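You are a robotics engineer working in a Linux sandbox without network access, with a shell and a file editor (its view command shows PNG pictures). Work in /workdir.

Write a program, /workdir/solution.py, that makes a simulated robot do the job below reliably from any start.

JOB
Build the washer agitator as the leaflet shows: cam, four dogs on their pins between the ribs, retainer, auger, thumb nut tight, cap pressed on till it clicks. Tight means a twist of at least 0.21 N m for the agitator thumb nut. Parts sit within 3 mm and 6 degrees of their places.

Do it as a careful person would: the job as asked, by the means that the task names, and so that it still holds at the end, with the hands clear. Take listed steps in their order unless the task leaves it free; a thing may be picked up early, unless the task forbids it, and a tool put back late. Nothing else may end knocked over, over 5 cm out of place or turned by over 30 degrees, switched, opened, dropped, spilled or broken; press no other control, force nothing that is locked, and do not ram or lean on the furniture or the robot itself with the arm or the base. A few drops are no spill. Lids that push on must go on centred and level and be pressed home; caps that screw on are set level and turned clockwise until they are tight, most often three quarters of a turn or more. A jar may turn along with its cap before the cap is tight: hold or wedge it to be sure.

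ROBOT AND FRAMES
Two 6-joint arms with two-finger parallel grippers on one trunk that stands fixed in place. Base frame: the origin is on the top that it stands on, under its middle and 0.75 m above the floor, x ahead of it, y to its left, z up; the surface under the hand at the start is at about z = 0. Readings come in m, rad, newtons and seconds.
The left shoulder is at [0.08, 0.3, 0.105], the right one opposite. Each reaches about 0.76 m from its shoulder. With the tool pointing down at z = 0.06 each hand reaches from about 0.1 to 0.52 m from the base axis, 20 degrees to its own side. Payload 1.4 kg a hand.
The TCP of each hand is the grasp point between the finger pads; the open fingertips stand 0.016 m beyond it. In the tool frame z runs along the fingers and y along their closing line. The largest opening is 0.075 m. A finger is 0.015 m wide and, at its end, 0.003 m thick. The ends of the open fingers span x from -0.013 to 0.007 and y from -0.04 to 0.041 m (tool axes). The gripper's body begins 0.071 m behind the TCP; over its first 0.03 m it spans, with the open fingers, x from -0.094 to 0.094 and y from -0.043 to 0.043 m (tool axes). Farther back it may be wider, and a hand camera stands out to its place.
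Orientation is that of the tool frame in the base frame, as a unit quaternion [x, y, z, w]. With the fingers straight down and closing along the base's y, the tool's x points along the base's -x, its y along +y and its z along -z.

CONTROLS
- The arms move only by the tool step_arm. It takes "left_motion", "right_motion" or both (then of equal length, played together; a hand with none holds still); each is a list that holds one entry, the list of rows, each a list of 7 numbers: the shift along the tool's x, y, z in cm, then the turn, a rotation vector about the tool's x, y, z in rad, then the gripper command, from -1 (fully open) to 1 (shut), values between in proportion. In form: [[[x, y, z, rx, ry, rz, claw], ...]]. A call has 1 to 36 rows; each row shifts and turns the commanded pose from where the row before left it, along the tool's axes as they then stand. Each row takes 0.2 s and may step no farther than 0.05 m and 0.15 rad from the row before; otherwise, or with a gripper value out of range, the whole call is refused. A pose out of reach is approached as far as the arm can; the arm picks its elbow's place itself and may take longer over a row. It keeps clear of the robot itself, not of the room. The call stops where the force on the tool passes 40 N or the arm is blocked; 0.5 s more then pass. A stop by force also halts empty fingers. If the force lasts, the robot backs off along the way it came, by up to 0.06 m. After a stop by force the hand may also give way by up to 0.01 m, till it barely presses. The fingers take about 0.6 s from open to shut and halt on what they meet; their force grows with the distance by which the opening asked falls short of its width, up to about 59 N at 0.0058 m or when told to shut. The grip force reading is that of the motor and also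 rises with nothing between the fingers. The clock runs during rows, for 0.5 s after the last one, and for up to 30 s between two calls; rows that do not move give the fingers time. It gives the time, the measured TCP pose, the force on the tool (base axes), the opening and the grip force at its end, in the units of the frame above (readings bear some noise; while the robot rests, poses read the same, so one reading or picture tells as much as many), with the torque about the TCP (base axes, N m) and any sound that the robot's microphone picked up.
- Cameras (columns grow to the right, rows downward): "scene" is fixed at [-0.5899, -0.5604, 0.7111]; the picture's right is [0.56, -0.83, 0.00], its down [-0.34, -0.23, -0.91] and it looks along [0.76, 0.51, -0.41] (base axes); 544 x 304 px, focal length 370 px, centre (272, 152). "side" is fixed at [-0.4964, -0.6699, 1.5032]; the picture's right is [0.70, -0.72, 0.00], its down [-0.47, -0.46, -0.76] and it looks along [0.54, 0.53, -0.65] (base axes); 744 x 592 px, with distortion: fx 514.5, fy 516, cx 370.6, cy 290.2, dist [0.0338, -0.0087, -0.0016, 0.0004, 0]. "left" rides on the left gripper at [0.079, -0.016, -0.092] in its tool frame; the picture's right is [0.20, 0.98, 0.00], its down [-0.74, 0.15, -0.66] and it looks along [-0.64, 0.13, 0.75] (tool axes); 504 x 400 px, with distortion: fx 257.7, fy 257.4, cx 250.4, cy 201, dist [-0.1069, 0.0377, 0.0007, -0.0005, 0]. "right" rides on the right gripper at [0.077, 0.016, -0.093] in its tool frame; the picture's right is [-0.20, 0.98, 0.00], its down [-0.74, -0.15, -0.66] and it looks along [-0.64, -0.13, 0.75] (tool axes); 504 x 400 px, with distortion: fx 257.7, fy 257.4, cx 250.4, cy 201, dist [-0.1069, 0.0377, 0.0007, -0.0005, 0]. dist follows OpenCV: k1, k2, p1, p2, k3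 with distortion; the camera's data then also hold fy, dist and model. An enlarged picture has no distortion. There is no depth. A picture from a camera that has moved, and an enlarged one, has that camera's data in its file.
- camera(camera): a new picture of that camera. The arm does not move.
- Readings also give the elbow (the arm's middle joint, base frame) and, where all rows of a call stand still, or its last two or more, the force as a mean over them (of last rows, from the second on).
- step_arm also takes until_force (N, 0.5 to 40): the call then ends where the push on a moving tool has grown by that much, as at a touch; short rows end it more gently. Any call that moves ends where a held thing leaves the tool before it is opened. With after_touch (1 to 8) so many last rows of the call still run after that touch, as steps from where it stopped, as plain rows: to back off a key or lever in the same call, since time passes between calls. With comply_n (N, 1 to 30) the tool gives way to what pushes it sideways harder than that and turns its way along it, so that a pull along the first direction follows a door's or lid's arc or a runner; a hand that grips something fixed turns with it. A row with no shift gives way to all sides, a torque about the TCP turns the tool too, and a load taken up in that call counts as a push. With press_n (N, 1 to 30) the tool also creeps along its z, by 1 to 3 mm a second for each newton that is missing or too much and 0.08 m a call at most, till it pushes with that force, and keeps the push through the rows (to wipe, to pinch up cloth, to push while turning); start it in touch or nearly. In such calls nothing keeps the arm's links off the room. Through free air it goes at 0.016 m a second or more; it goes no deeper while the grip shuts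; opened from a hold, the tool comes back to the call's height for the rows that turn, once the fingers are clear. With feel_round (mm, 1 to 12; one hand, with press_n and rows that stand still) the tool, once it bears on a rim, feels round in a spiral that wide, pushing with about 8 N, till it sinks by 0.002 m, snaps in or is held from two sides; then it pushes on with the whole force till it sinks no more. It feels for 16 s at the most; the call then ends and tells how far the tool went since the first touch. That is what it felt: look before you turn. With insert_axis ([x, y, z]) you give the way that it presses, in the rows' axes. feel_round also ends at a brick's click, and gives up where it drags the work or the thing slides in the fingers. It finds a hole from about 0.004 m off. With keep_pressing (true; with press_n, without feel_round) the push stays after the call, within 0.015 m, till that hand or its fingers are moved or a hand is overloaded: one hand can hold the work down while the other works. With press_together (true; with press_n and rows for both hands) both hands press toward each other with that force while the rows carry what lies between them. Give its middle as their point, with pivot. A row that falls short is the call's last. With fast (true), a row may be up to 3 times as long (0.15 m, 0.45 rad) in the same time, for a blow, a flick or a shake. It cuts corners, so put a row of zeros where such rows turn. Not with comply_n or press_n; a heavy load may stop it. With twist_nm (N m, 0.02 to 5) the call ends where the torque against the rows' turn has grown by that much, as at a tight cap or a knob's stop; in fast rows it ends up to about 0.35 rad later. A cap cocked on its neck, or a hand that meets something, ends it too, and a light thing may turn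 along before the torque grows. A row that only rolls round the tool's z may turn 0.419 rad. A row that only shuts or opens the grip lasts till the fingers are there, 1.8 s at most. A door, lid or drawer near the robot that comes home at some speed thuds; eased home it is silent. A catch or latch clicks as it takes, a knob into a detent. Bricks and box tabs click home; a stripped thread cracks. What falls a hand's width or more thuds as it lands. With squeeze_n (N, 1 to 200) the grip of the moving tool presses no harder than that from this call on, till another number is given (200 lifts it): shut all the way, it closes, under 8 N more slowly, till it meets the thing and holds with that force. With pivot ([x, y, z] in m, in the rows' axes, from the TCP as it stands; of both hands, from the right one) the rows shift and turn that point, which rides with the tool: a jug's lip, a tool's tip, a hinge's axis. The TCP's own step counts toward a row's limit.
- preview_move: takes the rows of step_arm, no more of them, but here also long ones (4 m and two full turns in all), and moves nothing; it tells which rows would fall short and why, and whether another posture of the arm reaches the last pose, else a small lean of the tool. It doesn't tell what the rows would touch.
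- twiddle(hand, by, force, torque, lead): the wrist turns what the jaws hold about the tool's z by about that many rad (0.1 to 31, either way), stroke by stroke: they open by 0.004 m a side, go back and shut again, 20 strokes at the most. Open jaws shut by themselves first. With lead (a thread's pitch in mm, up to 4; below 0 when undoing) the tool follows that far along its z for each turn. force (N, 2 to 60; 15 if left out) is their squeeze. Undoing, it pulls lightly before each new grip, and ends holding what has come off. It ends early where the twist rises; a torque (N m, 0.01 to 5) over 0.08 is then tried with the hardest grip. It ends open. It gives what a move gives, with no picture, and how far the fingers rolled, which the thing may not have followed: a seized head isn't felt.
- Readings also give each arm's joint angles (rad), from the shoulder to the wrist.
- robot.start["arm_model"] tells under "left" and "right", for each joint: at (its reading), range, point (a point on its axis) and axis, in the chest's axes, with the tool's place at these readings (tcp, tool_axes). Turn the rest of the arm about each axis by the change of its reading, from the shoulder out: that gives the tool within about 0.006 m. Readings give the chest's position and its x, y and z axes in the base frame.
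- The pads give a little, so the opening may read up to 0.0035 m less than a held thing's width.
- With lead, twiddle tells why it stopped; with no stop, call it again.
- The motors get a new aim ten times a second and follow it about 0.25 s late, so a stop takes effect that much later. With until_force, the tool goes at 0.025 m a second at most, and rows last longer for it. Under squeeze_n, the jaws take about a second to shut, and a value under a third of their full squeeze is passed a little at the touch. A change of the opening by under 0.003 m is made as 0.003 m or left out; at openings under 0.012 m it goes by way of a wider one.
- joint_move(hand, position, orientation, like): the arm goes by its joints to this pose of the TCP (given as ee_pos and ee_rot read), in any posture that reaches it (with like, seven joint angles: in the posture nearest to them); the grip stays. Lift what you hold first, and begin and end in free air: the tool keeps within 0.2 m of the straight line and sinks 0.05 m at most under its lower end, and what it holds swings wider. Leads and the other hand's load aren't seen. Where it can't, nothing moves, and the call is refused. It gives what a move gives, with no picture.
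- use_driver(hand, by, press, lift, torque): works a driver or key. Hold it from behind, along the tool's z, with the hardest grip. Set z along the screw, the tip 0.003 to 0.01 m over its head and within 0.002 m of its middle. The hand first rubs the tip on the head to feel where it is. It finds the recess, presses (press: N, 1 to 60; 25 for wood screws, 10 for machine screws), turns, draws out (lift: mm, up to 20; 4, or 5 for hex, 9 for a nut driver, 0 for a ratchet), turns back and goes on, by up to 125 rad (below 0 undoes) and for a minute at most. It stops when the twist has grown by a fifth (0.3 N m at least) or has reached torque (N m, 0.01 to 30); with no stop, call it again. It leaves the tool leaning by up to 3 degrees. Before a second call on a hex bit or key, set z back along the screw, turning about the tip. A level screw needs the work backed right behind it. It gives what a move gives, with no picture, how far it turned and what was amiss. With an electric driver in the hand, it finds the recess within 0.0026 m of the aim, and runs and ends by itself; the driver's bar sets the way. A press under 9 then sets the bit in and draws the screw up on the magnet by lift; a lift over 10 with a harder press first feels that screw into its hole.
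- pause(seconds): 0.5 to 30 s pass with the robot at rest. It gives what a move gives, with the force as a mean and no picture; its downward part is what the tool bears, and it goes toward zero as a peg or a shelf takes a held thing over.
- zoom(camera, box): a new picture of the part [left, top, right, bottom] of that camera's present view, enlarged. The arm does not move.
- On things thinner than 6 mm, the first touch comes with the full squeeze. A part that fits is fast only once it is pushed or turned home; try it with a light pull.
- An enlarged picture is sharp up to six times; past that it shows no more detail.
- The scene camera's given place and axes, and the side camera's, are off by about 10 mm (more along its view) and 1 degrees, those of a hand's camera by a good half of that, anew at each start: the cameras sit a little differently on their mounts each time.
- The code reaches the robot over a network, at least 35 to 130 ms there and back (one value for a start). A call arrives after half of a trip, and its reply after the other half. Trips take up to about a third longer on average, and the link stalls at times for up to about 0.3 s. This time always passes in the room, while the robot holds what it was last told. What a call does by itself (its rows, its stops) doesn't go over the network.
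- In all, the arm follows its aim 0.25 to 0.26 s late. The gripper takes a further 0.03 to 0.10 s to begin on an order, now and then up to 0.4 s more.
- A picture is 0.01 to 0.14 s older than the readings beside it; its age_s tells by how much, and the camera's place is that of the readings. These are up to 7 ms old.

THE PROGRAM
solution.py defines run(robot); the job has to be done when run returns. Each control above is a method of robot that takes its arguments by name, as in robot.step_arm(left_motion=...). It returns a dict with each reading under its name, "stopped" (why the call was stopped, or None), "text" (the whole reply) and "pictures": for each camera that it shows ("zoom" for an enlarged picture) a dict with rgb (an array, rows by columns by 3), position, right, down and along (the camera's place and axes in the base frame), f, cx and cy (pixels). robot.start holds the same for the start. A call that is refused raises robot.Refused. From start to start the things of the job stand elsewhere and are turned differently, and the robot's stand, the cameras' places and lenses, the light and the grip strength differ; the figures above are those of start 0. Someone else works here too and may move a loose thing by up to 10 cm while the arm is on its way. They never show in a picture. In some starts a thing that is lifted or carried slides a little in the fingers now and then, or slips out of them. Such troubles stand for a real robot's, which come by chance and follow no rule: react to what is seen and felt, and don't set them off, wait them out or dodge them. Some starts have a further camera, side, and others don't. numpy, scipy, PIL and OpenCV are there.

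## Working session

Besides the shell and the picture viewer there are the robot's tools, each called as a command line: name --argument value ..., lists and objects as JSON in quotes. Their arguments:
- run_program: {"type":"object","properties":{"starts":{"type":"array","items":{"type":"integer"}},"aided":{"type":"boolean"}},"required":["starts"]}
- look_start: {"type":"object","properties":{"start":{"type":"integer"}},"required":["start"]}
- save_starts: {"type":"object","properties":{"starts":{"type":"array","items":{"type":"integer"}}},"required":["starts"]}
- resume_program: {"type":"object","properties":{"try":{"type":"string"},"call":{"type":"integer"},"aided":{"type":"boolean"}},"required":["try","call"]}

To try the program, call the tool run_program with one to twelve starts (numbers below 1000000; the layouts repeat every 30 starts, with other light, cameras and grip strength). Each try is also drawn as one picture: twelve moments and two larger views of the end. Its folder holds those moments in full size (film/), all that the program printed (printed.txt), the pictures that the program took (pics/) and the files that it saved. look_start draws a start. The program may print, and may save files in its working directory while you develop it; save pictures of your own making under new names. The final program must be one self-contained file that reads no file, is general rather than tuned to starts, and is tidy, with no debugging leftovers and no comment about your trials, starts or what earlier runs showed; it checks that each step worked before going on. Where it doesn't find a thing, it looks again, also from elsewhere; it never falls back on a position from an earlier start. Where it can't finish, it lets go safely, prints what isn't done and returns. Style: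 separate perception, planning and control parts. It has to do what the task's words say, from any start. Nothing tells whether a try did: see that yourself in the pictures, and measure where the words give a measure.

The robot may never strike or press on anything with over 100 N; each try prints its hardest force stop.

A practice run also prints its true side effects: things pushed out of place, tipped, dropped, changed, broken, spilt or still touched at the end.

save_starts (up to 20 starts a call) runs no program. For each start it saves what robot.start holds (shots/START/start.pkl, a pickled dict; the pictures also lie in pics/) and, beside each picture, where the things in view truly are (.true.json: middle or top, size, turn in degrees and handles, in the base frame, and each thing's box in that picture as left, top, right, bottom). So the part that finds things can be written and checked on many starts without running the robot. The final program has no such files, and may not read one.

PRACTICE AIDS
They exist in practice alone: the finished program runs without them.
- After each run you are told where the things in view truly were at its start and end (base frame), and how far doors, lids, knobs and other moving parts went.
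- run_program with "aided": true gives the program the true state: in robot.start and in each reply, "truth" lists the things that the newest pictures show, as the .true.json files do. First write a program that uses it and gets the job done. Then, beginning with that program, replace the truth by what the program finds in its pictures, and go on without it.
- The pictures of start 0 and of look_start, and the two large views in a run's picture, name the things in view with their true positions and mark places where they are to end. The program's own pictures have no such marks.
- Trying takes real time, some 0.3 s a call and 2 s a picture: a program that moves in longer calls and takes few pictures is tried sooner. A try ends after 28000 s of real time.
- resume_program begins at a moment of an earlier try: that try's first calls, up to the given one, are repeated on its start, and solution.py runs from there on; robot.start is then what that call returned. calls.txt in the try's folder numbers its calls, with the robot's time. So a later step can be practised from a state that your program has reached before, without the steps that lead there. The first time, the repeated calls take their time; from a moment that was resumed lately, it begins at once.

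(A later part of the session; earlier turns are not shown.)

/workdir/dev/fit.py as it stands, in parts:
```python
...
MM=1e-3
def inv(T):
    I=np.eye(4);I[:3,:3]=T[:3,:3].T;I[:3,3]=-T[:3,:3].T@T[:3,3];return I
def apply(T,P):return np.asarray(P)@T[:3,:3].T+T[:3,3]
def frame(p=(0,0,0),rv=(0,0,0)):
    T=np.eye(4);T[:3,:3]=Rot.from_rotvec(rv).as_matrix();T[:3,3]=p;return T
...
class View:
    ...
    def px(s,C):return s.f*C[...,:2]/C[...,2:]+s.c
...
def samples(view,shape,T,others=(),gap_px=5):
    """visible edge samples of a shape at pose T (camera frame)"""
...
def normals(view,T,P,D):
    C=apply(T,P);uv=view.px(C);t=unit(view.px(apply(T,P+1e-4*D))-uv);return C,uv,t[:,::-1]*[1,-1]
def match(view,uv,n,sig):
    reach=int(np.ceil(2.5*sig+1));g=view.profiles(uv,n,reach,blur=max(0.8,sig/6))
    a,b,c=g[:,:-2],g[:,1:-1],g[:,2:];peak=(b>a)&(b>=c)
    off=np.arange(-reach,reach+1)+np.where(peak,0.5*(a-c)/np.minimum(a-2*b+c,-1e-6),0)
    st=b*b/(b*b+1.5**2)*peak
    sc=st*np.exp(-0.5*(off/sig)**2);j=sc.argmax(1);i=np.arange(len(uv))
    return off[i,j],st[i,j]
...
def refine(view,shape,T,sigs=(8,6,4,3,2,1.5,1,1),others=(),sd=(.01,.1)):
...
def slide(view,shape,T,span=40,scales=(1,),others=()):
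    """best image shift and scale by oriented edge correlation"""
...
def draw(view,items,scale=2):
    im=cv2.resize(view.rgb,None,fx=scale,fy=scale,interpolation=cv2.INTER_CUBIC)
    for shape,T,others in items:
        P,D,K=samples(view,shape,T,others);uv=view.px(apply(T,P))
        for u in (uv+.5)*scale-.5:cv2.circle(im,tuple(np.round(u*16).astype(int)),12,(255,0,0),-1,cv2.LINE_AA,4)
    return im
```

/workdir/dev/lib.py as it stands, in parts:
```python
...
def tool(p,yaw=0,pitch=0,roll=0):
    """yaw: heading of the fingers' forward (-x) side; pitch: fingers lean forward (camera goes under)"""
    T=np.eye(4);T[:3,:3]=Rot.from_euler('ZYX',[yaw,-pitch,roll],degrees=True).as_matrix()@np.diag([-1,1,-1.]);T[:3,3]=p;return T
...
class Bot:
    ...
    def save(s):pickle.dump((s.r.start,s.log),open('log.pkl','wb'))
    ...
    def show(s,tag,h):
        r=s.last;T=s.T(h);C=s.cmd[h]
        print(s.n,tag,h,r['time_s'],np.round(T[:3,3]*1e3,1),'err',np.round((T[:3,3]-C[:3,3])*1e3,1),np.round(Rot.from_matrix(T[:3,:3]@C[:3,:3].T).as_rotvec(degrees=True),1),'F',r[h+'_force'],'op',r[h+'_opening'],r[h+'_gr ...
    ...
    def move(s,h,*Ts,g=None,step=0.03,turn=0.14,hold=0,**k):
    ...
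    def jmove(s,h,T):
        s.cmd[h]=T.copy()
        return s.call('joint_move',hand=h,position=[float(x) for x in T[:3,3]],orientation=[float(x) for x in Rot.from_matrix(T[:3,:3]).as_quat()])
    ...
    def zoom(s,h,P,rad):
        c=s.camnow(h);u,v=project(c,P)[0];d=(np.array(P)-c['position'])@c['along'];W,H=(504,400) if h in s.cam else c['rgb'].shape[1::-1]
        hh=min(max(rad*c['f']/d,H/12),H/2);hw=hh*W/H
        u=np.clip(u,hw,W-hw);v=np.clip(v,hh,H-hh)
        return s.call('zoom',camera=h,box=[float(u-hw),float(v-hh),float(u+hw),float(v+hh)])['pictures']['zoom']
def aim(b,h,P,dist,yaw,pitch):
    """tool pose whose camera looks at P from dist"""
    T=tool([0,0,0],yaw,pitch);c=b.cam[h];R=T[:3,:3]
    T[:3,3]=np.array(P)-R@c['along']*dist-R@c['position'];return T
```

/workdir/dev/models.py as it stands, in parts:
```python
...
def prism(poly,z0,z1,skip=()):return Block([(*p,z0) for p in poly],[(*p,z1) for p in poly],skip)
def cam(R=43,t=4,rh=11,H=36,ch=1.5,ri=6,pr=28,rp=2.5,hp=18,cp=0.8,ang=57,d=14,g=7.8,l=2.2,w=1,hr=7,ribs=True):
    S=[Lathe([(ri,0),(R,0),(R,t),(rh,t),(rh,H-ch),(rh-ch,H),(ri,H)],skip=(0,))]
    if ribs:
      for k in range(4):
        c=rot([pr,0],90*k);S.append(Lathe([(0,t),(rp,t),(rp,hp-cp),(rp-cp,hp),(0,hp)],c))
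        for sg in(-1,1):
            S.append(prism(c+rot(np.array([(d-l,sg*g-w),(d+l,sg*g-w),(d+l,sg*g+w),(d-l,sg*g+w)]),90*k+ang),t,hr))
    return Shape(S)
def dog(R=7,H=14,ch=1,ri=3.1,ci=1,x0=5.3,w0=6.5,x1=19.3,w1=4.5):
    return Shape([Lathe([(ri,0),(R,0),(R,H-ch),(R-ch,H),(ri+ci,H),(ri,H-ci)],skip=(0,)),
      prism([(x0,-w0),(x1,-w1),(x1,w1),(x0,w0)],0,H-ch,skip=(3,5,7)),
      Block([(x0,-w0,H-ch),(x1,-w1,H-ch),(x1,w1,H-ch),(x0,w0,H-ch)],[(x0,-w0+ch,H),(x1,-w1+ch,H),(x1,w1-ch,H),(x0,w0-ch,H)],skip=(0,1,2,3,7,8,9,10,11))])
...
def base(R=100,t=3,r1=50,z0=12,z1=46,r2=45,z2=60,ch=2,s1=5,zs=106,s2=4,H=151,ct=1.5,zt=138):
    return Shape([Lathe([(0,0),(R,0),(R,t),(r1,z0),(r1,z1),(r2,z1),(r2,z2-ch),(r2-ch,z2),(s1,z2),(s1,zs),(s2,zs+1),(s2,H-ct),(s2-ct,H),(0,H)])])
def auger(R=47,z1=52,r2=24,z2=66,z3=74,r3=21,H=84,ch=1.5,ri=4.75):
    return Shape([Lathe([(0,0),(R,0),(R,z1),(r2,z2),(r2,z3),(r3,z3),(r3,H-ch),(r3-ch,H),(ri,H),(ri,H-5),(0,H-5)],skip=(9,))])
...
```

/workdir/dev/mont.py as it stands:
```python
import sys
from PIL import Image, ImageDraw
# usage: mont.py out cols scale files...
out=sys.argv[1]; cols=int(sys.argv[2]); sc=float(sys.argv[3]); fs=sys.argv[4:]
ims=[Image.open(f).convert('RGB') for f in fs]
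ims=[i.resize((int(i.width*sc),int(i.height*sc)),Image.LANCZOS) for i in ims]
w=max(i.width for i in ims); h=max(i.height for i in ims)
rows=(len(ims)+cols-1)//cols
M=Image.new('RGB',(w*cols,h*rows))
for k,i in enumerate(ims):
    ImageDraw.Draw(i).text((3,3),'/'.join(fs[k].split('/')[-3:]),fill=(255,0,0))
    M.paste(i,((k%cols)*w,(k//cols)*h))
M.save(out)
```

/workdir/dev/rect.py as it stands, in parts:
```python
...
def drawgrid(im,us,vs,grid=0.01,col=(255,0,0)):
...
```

View /workdir/tmp/a.png

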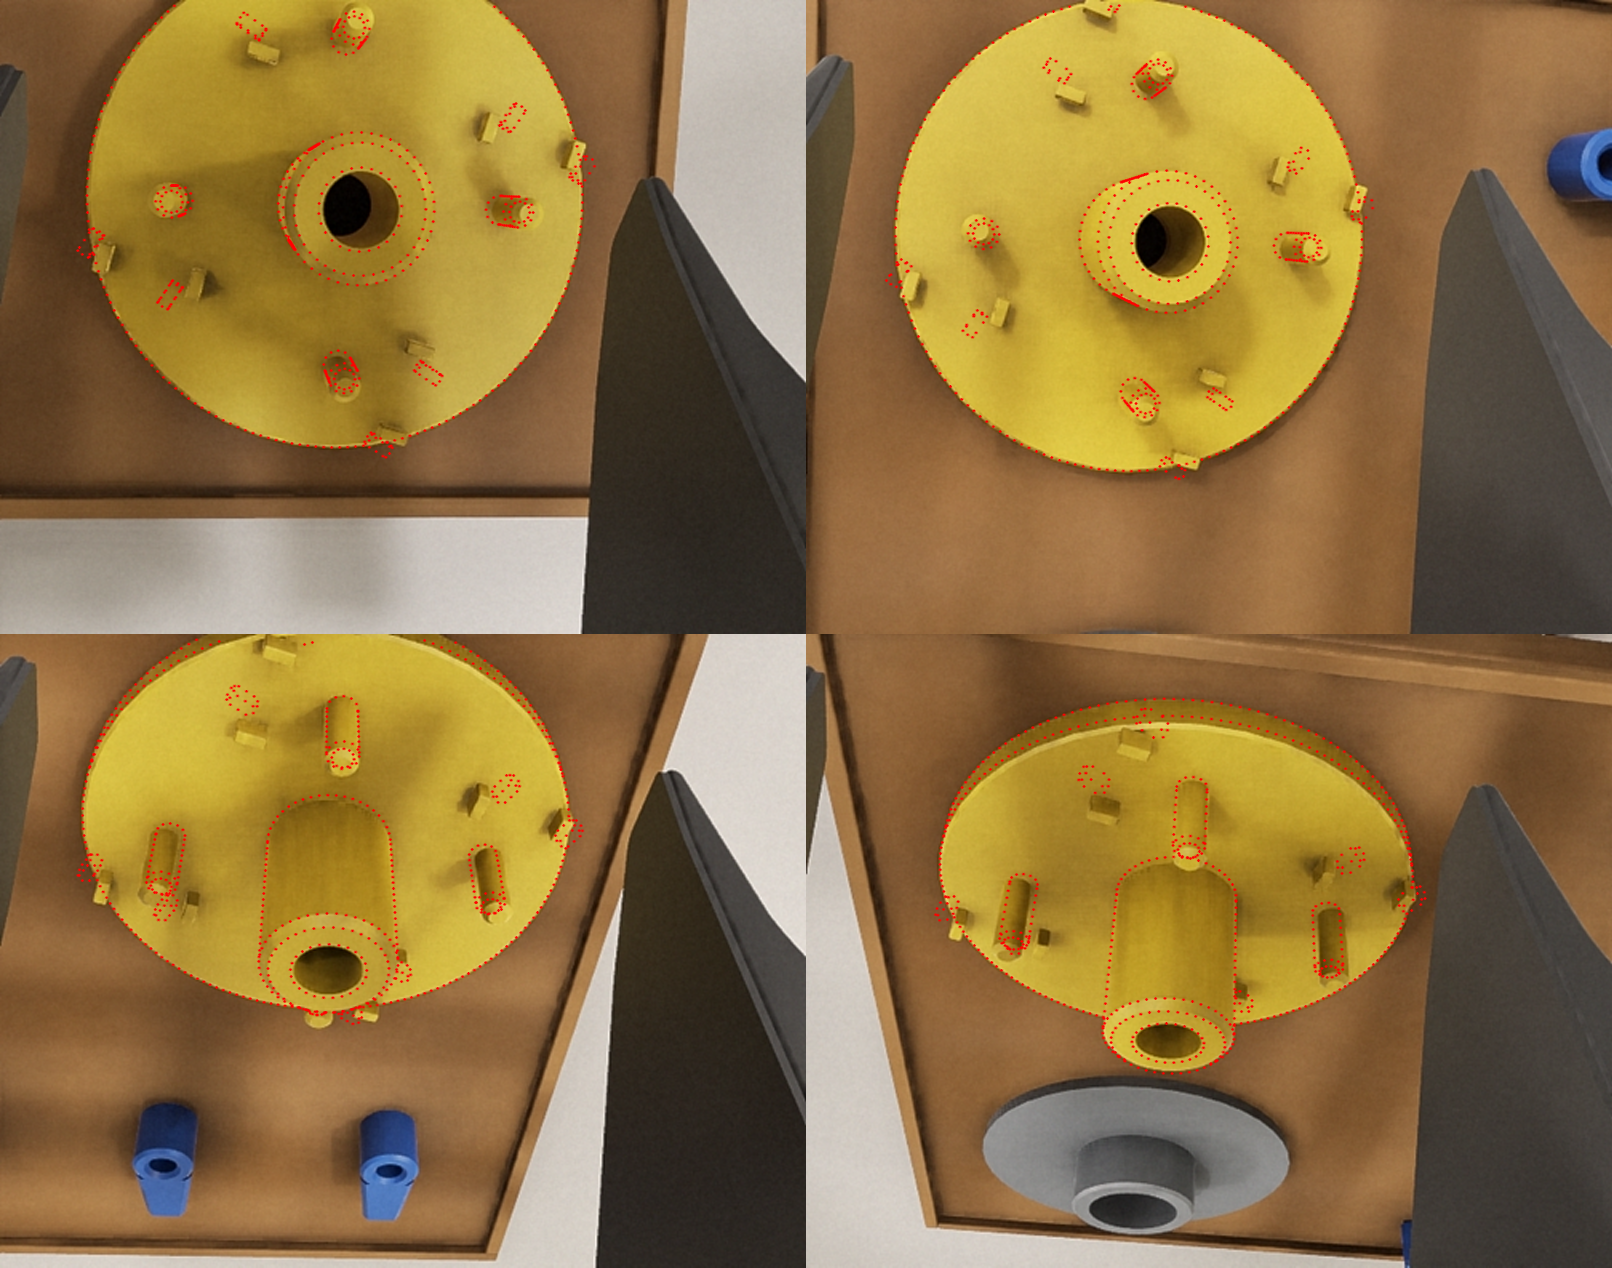

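```bash
cd /workdir; cat > dev/dims.py <<'E'
from models import *
import pickle
def zooms(d):
    start,log=pickle.load(open(d+'/log.pkl','rb'))
    return [View(r['pictures']['zoom']) for n,k,r,c in log if n=='zoom']
def quality(v,m,T,sig,others=()):
    P,D,K=samples(v,m,T,others,gap_px=3);C,uv,n=normals(v,T,P,D);off,st=match(v,uv,n,sig*1.5)
    return (st*np.exp(-.5*(off/sig)**2)).sum()
def tune(make,par,free,V,Ts,steps=(1,.5,.25,.12),sig=1.2,mult={}):
    par=dict(par);Ts=list(Ts)
    for st in steps:
      for rep in range(2):
        for k in free:
            best=None
            for d in(0,-1,1,-2,2):
                p=dict(par);p[k]+=d*st*mult.get(k,1)
                try:m=make(**p)
                except Exception:continue
                q=sum(quality(v,m,T,sig) for v,T in zip(V,Ts))
                if best is None or q>best[0]:best=(q,p)
            par=best[1]
        m=make(**par);Ts=[refine(v,m,T,(2,1.5,1))[0] for v,T in zip(V,Ts)]
    print({k:round(float(x),2) for k,x in par.items()},round(best[0]));return par,Ts
def plane(v,T,O,U,W,ur,vr,res,grid=5):
    us=np.arange(*ur,res);vs=np.arange(*vr,res);uu,vv=np.meshgrid(us,vs)
    P=(np.array(O)+uu[...,None]*np.array(U)+vv[...,None]*np.array(W))*MM;px=v.px(apply(T,P)).astype(np.float32)
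    im=cv2.remap(v.rgb,px[...,0],px[...,1],cv2.INTER_CUBIC)
    from rect import drawgrid
    return drawgrid(im,us*MM,vs*MM,grid*MM)
def defaults(f):
    import inspect;return {k:p.default for k,p in inspect.signature(f).parameters.items()}
E
cat > tmp/t.py <<'E'
import sys; sys.path.insert(0,'/workdir/dev')
from dims import *
V=zooms('runs/006_start0')[:4];Ts=[]
for v in V:
    T=inv(v.T)@frame([0.269,0.341,0.008],[0,0,np.radians(-83)]);m=cam(ribs=False,t=5.5)
    T,val=slide(v,m,T,90,np.arange(.9,1.11,.02));T,o=refine(v,m,T);Ts.append(T)
m=cam(t=5.5,hp=20,g=30);Ts=[refine(v,m,T)[0] for v,T in zip(V,Ts)]
out=[plane(v,T,(0,0,9),(1,0,0),(0,1,0),(-46,46),(-46,46),0.11) for v,T in zip(V[:2],Ts)]
cv2.imwrite('tmp/a.png',np.hstack(out)[...,::-1]);pickle.dump(Ts,open('tmp/Ts.pkl','wb'))
E
time python3 tmp/t.py
```

```text
real	0m2.735s
user	0m2.467s
sys	0m0.323s
```

View /workdir/tmp/a.png

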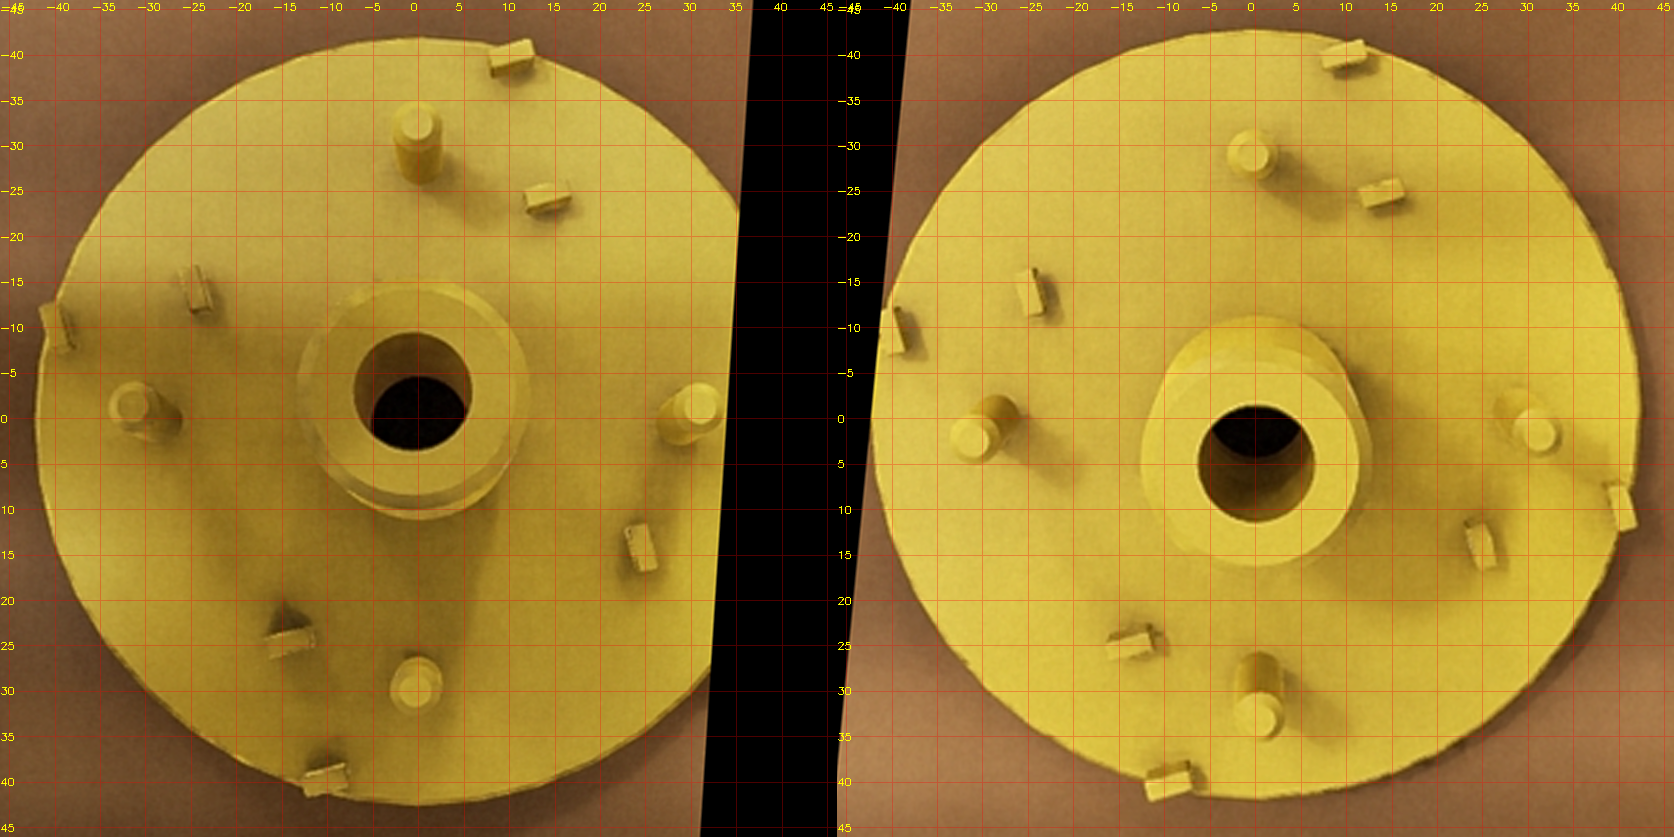

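```bash
cd /workdir; python3 - <<'E'
s=open('dev/models.py').read()
s=s.replace("def cam(R=43,t=4,rh=11,H=36,ch=1.5,ri=6,pr=28,rp=2.5,hp=18,cp=0.8,ang=57,d=14,g=7.8,l=2.2,w=1,hr=7,ribs=True):","def cam(R=43,t=6,cd=.8,rh=11,H=36,ch=1.5,ri=5.5,pr=29,rp=2.5,hp=19.5,cp=0.8,ang=75,d=12.4,g=7.9,l=2.5,w=1,hr=9,ribs=True):")
s=s.replace("(R,0),(R,t),(rh,t),(rh,H-ch),(rh-ch,H),(ri,H)],skip=(0,))]","(R,0),(R,t-cd),(R-cd,t),(rh,t),(rh,H-ch),(rh-ch,H),(ri,H)],skip=(0,))]")
open('dev/models.py','w').write(s)
E
cat > tmp/t.py <<'E'
import sys; sys.path.insert(0,'/workdir/dev')
from dims import *
A=zooms('runs/006_start0');V=A[:4];Ts=pickle.load(open('tmp/Ts.pkl','rb'))
p=defaults(cam);Ts=[refine(v,cam(),T,(3,2,1))[0] for v,T in zip(V,Ts)]
p,Ts=tune(cam,p,[k for k in p if k not in('R','ribs')],V,Ts,steps=(.3,.12),mult={'ang':3})
out=[draw(V[i],[(cam(**p),Ts[i],())],1.3) for i in(2,3)]
V=[A[i] for i in(4,6,7,8)];Ts=[]
for v in V:
    T=inv(v.T)@frame([0.3685,0.268,0.008],[0,0,np.radians(7)]);m=dog()
    T,val=slide(v,m,T,170,np.arange(.9,1.11,.02));T,o=refine(v,m,T,(12,8,6,4,3,2,2));Ts.append(T);print(val,o['score'])
p=defaults(dog);p,Ts=tune(dog,p,[k for k in p if k not in('R',)],V,Ts,steps=(.2,.1,.05),sig=1.5)
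out+=[draw(v,[(dog(**p),T,())],1.3) for v,T in zip(V,Ts)]
cv2.imwrite('tmp/a.png',np.vstack([np.hstack(out[:3]),np.hstack(out[3:])])[...,::-1])
E
time python3 tmp/t.py
```

```text
{'R': 43.0, 't': 5.88, 'cd': 0.08, 'rh': 11.12, 'H': 36.24, 'ch': 1.5, 'ri': 5.5, 'pr': 29.12, 'rp': 2.68, 'hp': 20.7, 'cp': 0.08, 'ang': 75.36, 'd': 12.58, 'g': 7.9, 'l': 2.38, 'w': 1.0, 'hr': 9.9, 'ribs': 1.0} 4361
0.42787534 0.5808886885643005
0.50585055 0.5848504900932312
0.57300895 0.4541008174419403
0.521748 0.5402825474739075
{'R': 7.0, 'H': 14.0, 'ch': 0.95, 'ri': 3.2, 'ci': 1.0, 'x0': 4.45, 'w0': 6.4, 'x1': 20.1, 'w1': 4.4} 1676
real	1m25.620s
user	1m19.082s
sys	0m5.915s
```

View /workdir/tmp/a.png

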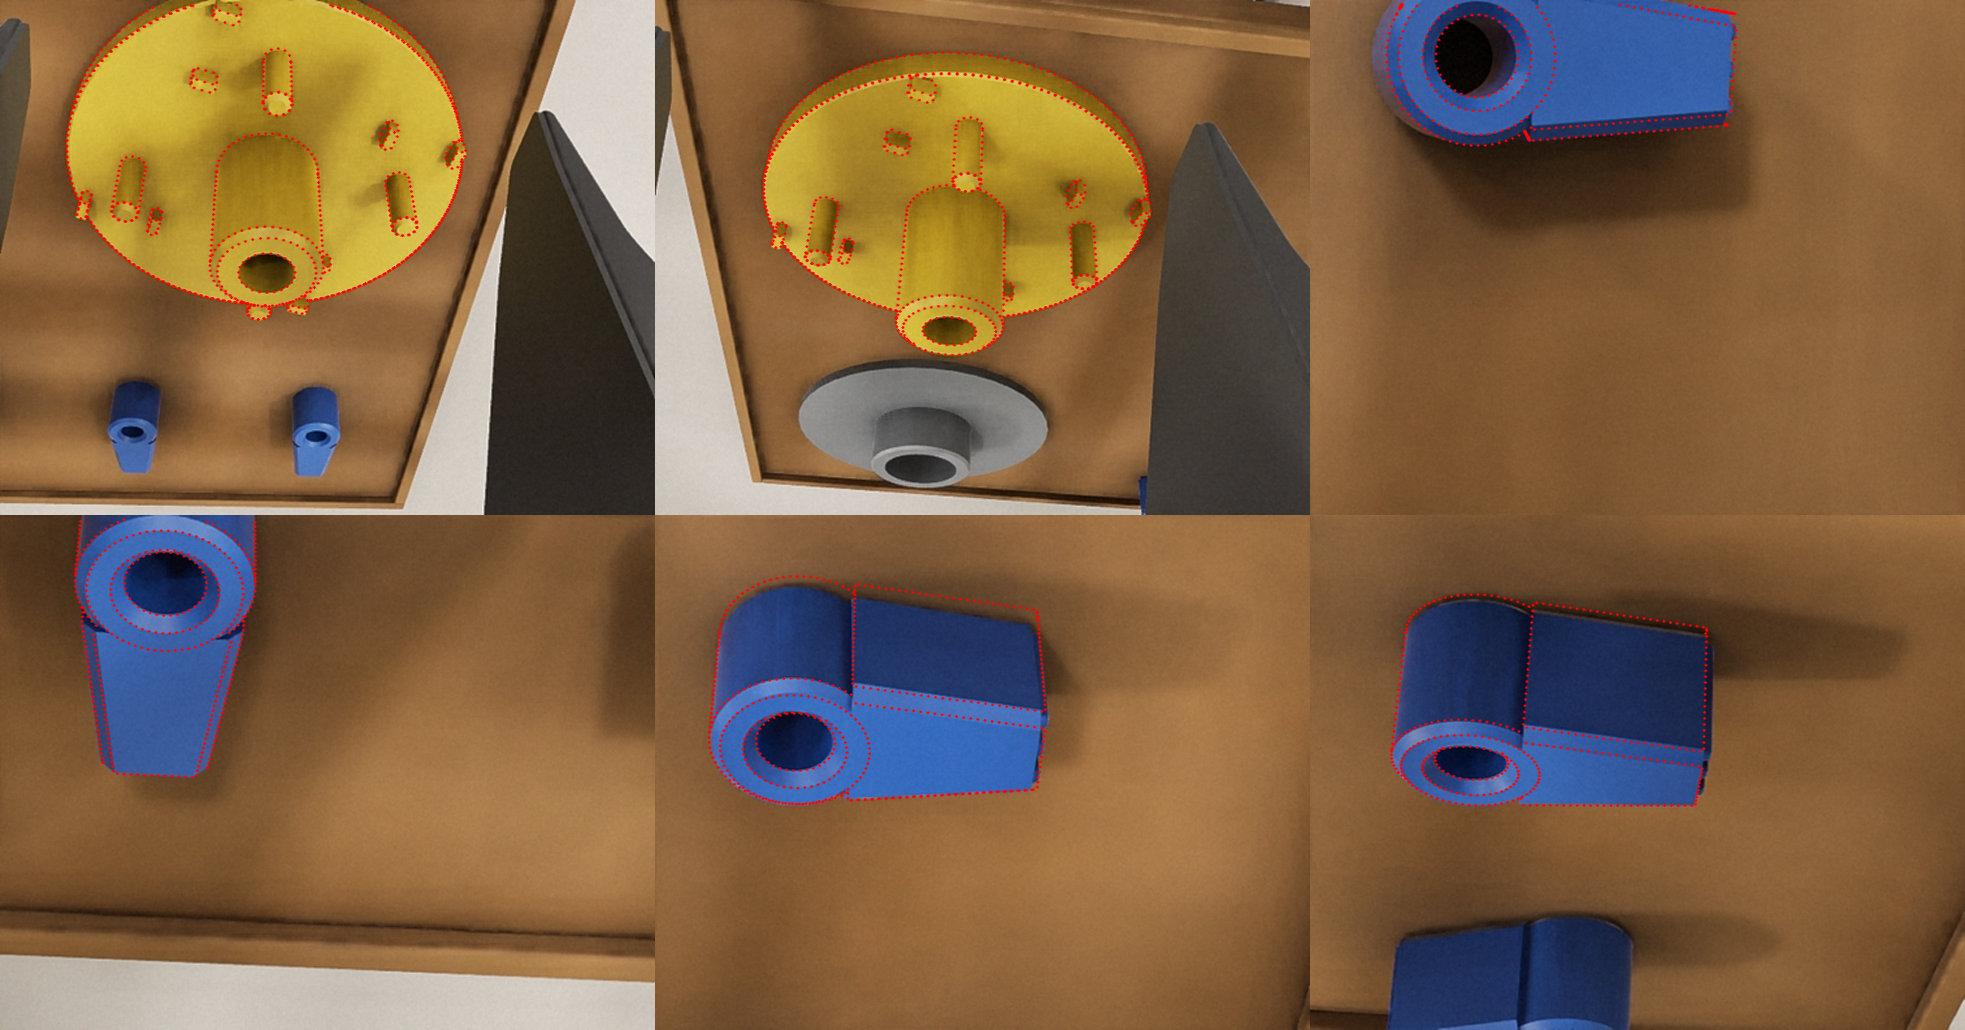

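```bash
cd /workdir; cat > tmp/t.py <<'E'
import sys; sys.path.insert(0,'/workdir/dev')
from dims import *
A=zooms('runs/006_start0');out=[]
B=zooms('runs/003_start0') if False else None
def init(v,m,P,span=90):
    T=inv(v.T)@frame(P);T,val=slide(v,m,T,span,np.arange(.9,1.11,.02));T,o=refine(v,m,T,(12,8,6,4,3,2,1.5));print(val,o['score']);return T
import json
from PIL import Image
def fromfile(f):
    p=json.load(open(f+'.json'));p['rgb']=np.array(Image.open(f+'.png').convert('RGB'));return View(p)
S=[fromfile('runs/003_start0/pics/00%d_zoom'%i) for i in (2,6,4,8)]
for v in (A[12],A[14],S[0]):
    T=init(v,base(),[0.231,-0.101,0]);out.append(cv2.resize(draw(v,[(base(),T,())],1.3),(655,515)) if v is not S[0] else draw(v,[(base(),T,())],1.7)[:515,100:755])
for v in (A[16],A[17],S[2]):
    T=init(v,auger(),[0.341,-0.356,0.008]);out.append(draw(v,[(auger(),T,())],1.3) if v is not S[2] else draw(v,[(auger(),T,())],2.2)[:515,200:855])
cv2.imwrite('tmp/a.png',np.vstack([np.hstack(out[:3]),np.hstack(out[3:])])[...,::-1])
E
time python3 tmp/t.py
```

```text
0.49928933 0.6272062659263611
0.5517839 0.6483401656150818
0.5476816 0.6099328994750977
0.40010107 0.36387643218040466
0.29989302 0.3389787971973419
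0.44243872 0.5061942338943481
real	0m2.100s
user	0m2.070s
sys	0m0.222s
```

View /workdir/tmp/a.png

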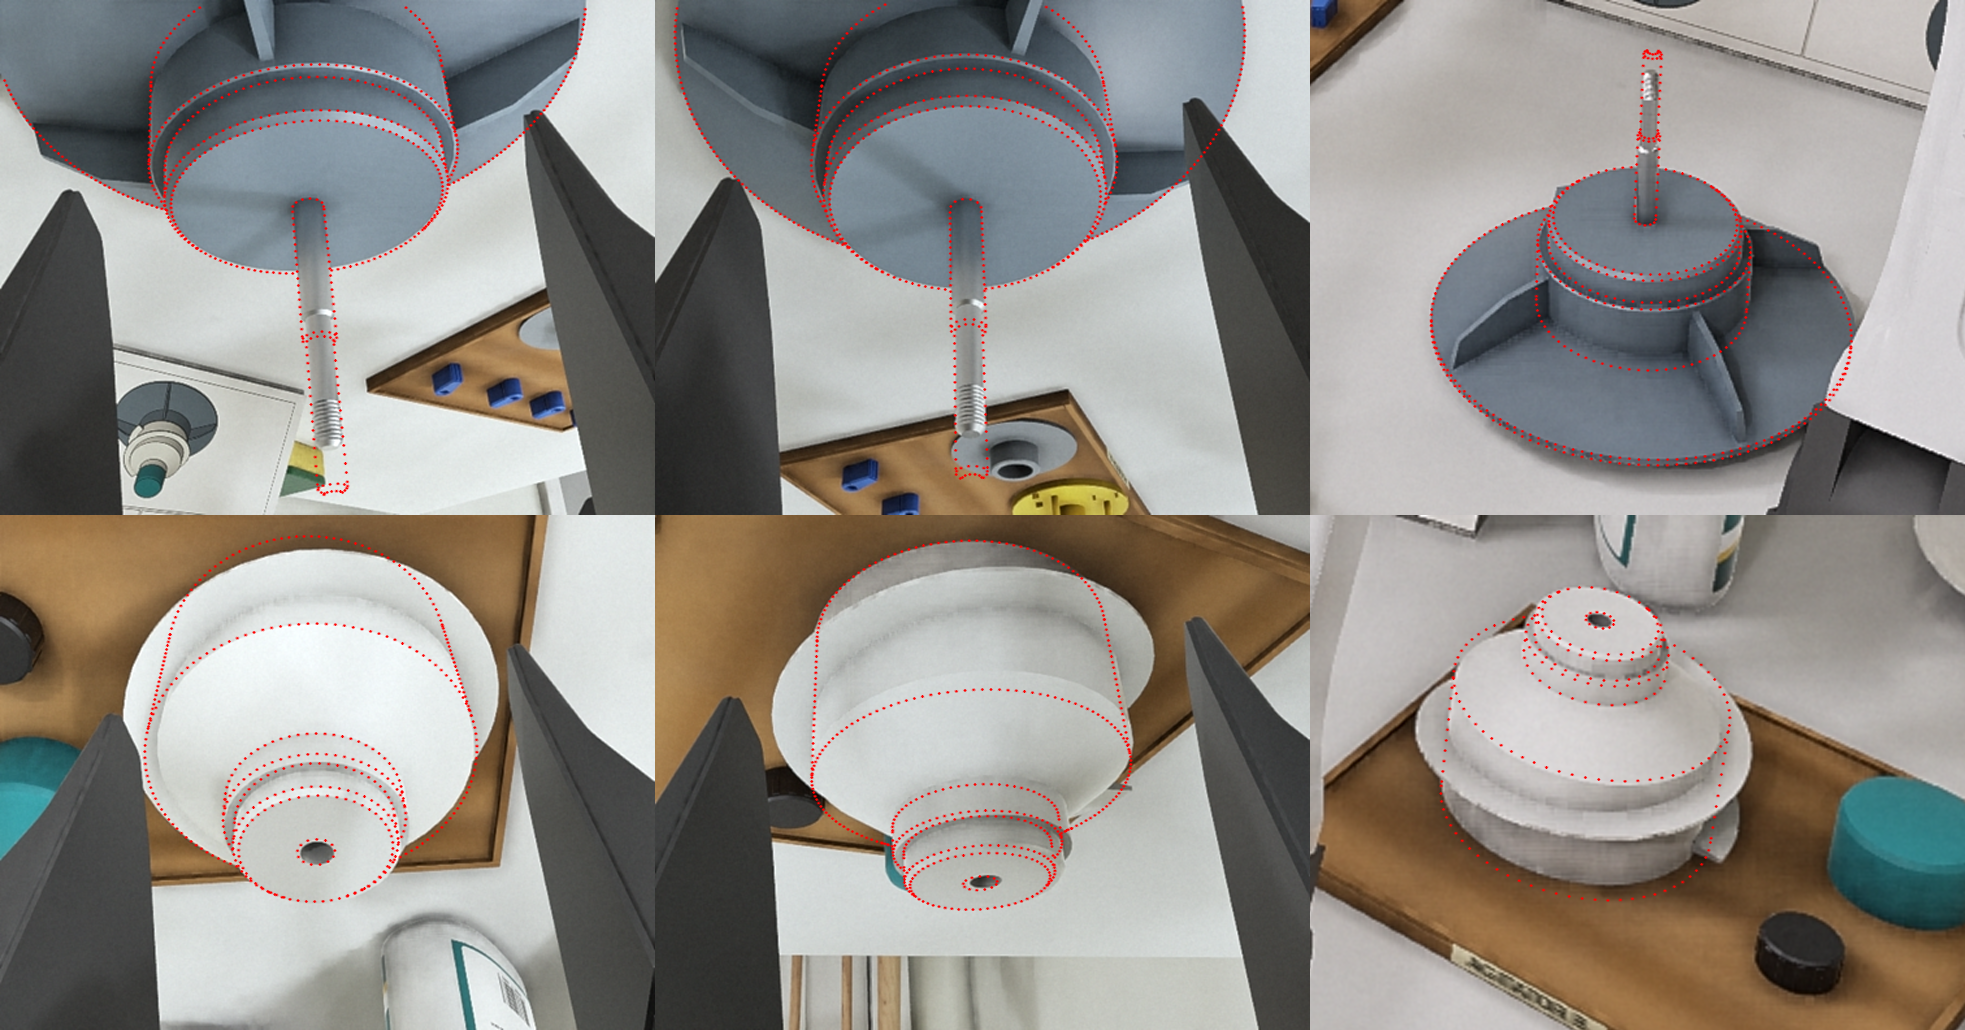

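```bash
cd /workdir; cat > dev/kin.py <<'E'
import numpy as np
from scipy.spatial.transform import Rotation as Rot
IDX=[0,1,3,4,5,6]
def skew(v):return np.array([[0,-v[2],v[1]],[v[2],0,-v[0]],[-v[1],v[0],0]])
def logR(R):return Rot.from_matrix(R).as_rotvec()
class Kin:
    def __init__(s,start,hand):
        m=start['arm_model'][hand]
        s.at=np.array(m['at'])[IDX]; s.rng=np.array(m['range'])[IDX]
        s.c=np.array(start['chest position'])
        s.pt=np.array(m['point'])[IDX]+s.c; s.ax=np.array(m['axis'])[IDX]; s.ax/=np.linalg.norm(s.ax,axis=1)[:,None]
        s.T0=np.eye(4); s.T0[:3,:3]=Rot.from_matrix(np.array(m['tool_axes']).T).as_matrix(); s.T0[:3,3]=np.array(m['tcp'])+s.c
        s.K=np.array([skew(a) for a in s.ax]);s.K2=s.K@s.K
    def chain(s,q):
        d=(q-s.at)[:,None,None];Rs=np.eye(3)+np.sin(d)*s.K+(1-np.cos(d))*s.K2
        R=np.eye(3);t=np.zeros(3);pts=np.empty((6,3));axs=np.empty((6,3))
        for i in range(6):
            pts[i]=R@s.pt[i]+t;axs[i]=R@s.ax[i];R=R@Rs[i];t=pts[i]-R@s.pt[i]
        T=np.eye(4);T[:3,:3]=R@s.T0[:3,:3];T[:3,3]=R@s.T0[:3,3]+t
        return T,pts,axs
    def fk(s,q):return s.chain(q)[0]
    def ik(s,T,q0=None):
        q=s.at.copy() if q0 is None else q0.copy()
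        for it in range(30):
            F,pts,axs=s.chain(q);e=np.r_[T[:3,3]-F[:3,3],0.2*logR(T[:3,:3]@F[:3,:3].T)]
            if np.abs(e).max()<2e-5:break
            J=np.vstack([np.cross(axs,F[:3,3]-pts).T,0.2*axs.T]);dq=np.linalg.solve(J.T@J+1e-5*np.eye(6),J.T@e)
            q=q+dq*min(1,0.5/np.abs(dq).max())
        margin=np.minimum(q-s.rng[:,0],s.rng[:,1]-q).min() if np.abs(e).max()<1e-3 else -1
        return q,margin
def hand_points(hand,opening=0.075):
    o=opening*500;P=[]
    for sg in(-1,1):
        for x,z,t in[(7,16,3),(-5,16,3),(7,3,5),(-15,3,5),(7,-10,7),(-25,-10,7),(7,-25,12),(-16,-25,12),(-40,-25,12),(7,-40,17),(-25,-40,17),(-57,-40,17),(7,-55,22),(-25,-55,22),(-60,-55,22),(-94,-55,22)]:
            P+=[(x,sg*o,z),(x,sg*(o+t),z)]
    P+=[(x,y,z) for x in(-94,-60,-25,10) for y in(-43,-21,0,21,43) for z in(-60,-85)]
    P+=[(-44+30*np.cos(a),30*np.sin(a),z) for a in np.arange(8)*np.pi/4 for z in(-110,-140,-170,-200)]
    cy=-18 if hand=='left' else 18
    P+=[(88+dx,cy+dy,-102+dz) for dx,dy,dz in[(22,0,0),(-22,0,0),(0,18,0),(0,-18,0),(0,0,22),(0,0,-22),(12,14,12),(12,-14,12),(-12,14,12),(-12,-14,12)]]+[(30,cy/2,-112),(55,cy/2,-108)]
    return np.array(P)*1e-3
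E
cat > solution.py <<'E'
import sys; sys.path.insert(0,'/workdir/dev')
from lib import *
from kin import *
def run(robot):
    b=Bot(robot);rng=np.random.default_rng(1)
    tr={t['name']:t for t in robot.start['truth']}
    B=np.array(tr['agitator base']['centre']);C=np.array(tr['agitator cam']['centre']);A=np.array(tr['agitator auger']['centre'])
    obs=[(B,0.012,0.151),(B,0.05,0.075),(B,0.1,0.05),(C,0.045,0.045),(A,0.062,0.092),(np.zeros(3),0.05,1)]
    def clear(h,T):
        P=hand_points(h)@T[:3,:3].T+T[:3,3];c=min(P[:,2].min()-0.03,0.47-P[:,0].max())
        for o,r,z in obs:c=min(c,np.maximum(np.hypot(*(P[:,:2]-o[:2]).T)-r,P[:,2]-z).min())
        return c>0.018
    def tryit(h,T):
        k=Kin(robot.start,h);A=b.cmd[h];q=np.array(b.last[h+'_joint angles'])[IDX];rv=logR(A[:3,:3].T@T[:3,:3])
        if not clear(h,T):return False
        for t in np.linspace(0.1,1,10):
            U=A.copy();U[:3,3]+=t*(T[:3,3]-A[:3,3]);U[:3,:3]=A[:3,:3]@Rot.from_rotvec(t*rv).as_matrix()
            q,m=k.ik(U,q)
            if m<0.04 or (t>0.25 and not clear(h,U)) or np.hypot(U[0,3]-.06,abs(U[1,3])-.3)<0.17:return False
        b.move(h,T,hold=1);e=np.linalg.norm(b.T(h)[:3,3]-T[:3,3])
        if e>0.008:b.show('bad',h);b.jmove(h,b.T(h))
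        return True
    def survey(h,P,rad,n,dist,pit,lim=0.06):
        for i in range(n):
            for a in range(3000):
                T=aim(b,h,P+rng.uniform(-lim,lim,3)*[1,1,0],rng.uniform(*dist),rng.uniform(-180,180),rng.uniform(*pit))
                if tryit(h,T):break
            else:print('none',h);break
            b.zoom(h,P,rad)
    for h in('left','right'):b.jmove(h,b.T(h))
    survey('left',C*[1,1,0]+[0,0,.02],0.075,18,(0.19,0.28),(-15,25),0.04)
    survey('left',B*[1,1,0]+[0,0,.06],0.12,3,(0.25,0.3),(40,50),0.01)
    survey('left',B*[1,1,0]+[0,0,.06],0.13,8,(0.25,0.33),(0,30),0.02)
    b.jmove('left',tool([0.3,0.25,0.16]))
    b.jmove('right',tool([0.3,-0.25,0.17]))
    survey('right',B*[1,1,0]+[0,0,.06],0.13,18,(0.23,0.3),(-15,25),0.03)
    survey('right',A*[1,1,0]+[0,0,.05],0.085,3,(0.21,0.26),(33,45),0.01)
    survey('right',A*[1,1,0]+[0,0,.05],0.085,5,(0.21,0.26),(-15,20),0.02)
    b.save()
E
```

```text
(no output)
```

run_program --starts '[0,7]' --aided true

```text
start 0: the program ran to its end; ended at 133 s after 114 calls; force stops 0; side effects: none; picture: runs/008_start0/film.png
truly, at the start (base frame, m): agitator base middle [0.231, -0.101, 0.076], turned 102.0 degrees; agitator cam middle [0.269, 0.341, 0.026], turned -83.0 degrees; agitator dog middle [0.362, 0.372, 0.015], turned 7.0 degrees; agitator dog middle [0.369, 0.321, 0.015], turned 7.0 degrees; agitator dog middle [0.375, 0.269, 0.015], turned 7.0 degrees; agitator dog middle [0.382, 0.207, 0.015], turned -155.0 degrees; dog retainer middle [0.283, 0.225, 0.017], turned -83.0 degrees; agitator auger middle [0.341, -0.356, 0.05], turned -100.0 degrees; agitator thumb nut middle [0.294, -0.453, 0.016], turned 180.0 degrees; agitator cap middle [0.364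, -0.474, 0.024], turned -100.0 degrees; dog parts board middle [0.32, 0.288, 0.006], turned -83.0 degrees; spray bottle middle [0.544, -0.332, 0.135], turned 21.0 degrees; spray bottle trigger middle [0.51, -0.345, 0.225], turned to -0.0 degrees (shut 0.0, open 20.0); auger parts board middle [0.334, -0.395, 0.006], turned -100.0 degrees; dish sponge middle [0.619, 0.249, 0.016]; carrot top middle [0.605, -0.475, 0.012], turned -154.0 degrees
truly, at the end (base frame, m): agitator base middle [0.231, -0.101, 0.076], turned 102.0 degrees; agitator cam middle [0.269, 0.341, 0.026], turned -83.0 degrees; agitator dog middle [0.362, 0.372, 0.015], turned 7.0 degrees; agitator dog middle [0.369, 0.321, 0.015], turned 7.0 degrees; agitator dog middle [0.375, 0.269, 0.015], turned 7.0 degrees; agitator dog middle [0.382, 0.207, 0.015], turned -155.0 degrees; dog retainer middle [0.283, 0.225, 0.017], turned -83.0 degrees; agitator auger middle [0.341, -0.356, 0.05], turned -100.0 degrees; agitator thumb nut middle [0.294, -0.453, 0.016], turned 180.0 degrees; agitator cap middle [0.364, -0.474, 0.024], turned -100.0 degrees; dog parts board middle [0.32, 0.288, 0.006], turned -83.0 degrees; auger parts board middle [0.334, -0.395, 0.006], turned -100.0 degrees; spray bottle trigger middle [0.51, -0.345, 0.225], turned to -0.0 degrees (shut 0.0, open 20.0); spray bottle middle [0.544, -0.332, 0.135], turned 21.0 degrees; dish sponge middle [0.619, 0.249, 0.016]; washing machine agitator leaflet middle [0.588, -0.043, 0.133], turned -86.0 degrees
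truly, parts that move: spray bottle trigger turns from 0 (shut) to 20 (open) degrees: -0 at the start, -0 to -0 on the way, -0 at the end

start 7: the program ran to its end; ended at 145 s after 108 calls; force stops 0; side effects: none; picture: runs/008_start7/film.png
truly, at the start (base frame, m): agitator base middle [0.243, -0.13, 0.076], turned -101.0 degrees; agitator cam middle [0.291, 0.244, 0.026], turned 8.0 degrees; agitator dog middle [0.373, 0.273, 0.015], turned 0.0 degrees; agitator dog middle [0.373, 0.221, 0.015], turned 0.0 degrees; agitator dog middle [0.378, 0.188, 0.015], turned 154.0 degrees; agitator dog middle [0.373, 0.117, 0.015], turned 0.0 degrees; dog retainer middle [0.276, 0.137, 0.017], turned -90.0 degrees; agitator auger middle [0.319, -0.405, 0.05], turned -85.0 degrees; agitator thumb nut middle [0.287, -0.523, 0.016], turned -85.0 degrees; agitator cap middle [0.374, -0.512, 0.024], turned -85.0 degrees; auger parts board middle [0.323, -0.445, 0.006], turned -85.0 degrees; dog parts board middle [0.32, 0.195, 0.006], turned -90.0 degrees; dish sponge middle [0.641, 0.16, 0.016]; spray bottle trigger middle [0.567, -0.451, 0.225], turned to -0.0 degrees (shut 0.0, open 20.0); carrot top middle [0.563, -0.586, 0.012], turned -140.0 degrees; spray bottle middle [0.604, -0.446, 0.135], turned 9.0 degrees
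truly, at the end (base frame, m): agitator base middle [0.243, -0.13, 0.076], turned -101.0 degrees; agitator cam middle [0.291, 0.244, 0.026], turned 8.0 degrees; agitator dog middle [0.373, 0.273, 0.015], turned 0.0 degrees; agitator dog middle [0.373, 0.221, 0.015], turned 0.0 degrees; agitator dog middle [0.378, 0.188, 0.015], turned 154.0 degrees; agitator dog middle [0.373, 0.117, 0.015], turned 0.0 degrees; dog retainer middle [0.276, 0.137, 0.017], turned -90.0 degrees; agitator auger middle [0.319, -0.405, 0.05], turned -85.0 degrees; agitator thumb nut middle [0.287, -0.523, 0.016], turned -85.0 degrees; agitator cap middle [0.374, -0.512, 0.024], turned -85.0 degrees; dog parts board middle [0.32, 0.195, 0.006], turned -90.0 degrees; auger parts board middle [0.323, -0.445, 0.006], turned -85.0 degrees; spray bottle trigger middle [0.567, -0.451, 0.225], turned to -0.0 degrees (shut 0.0, open 20.0); spray bottle middle [0.604, -0.446, 0.135], turned 9.0 degrees; washing machine agitator leaflet middle [0.576, -0.167, 0.133], turned -84.0 degrees; carrot top middle [0.563, -0.586, 0.012], turned -140.0 degrees
truly, parts that move: spray bottle trigger turns from 0 (shut) to 20 (open) degrees: -0 at the start, -0 to -0 on the way, -0 at the end
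none right
```

```bash
cd /workdir; ls runs; d=runs/008_start0; fs=($d/pics/0*zoom.png $d/pics/1*zoom.png); echo ${#fs[@]}; python3 dev/mont.py tmp/a.png 3 1.2 ${fs[@]:18:3} ${fs[@]:47:3}
```

```text
003_start0
004_start0
005_start0
006_start0
007_start0
008_start0
008_start7
55
```

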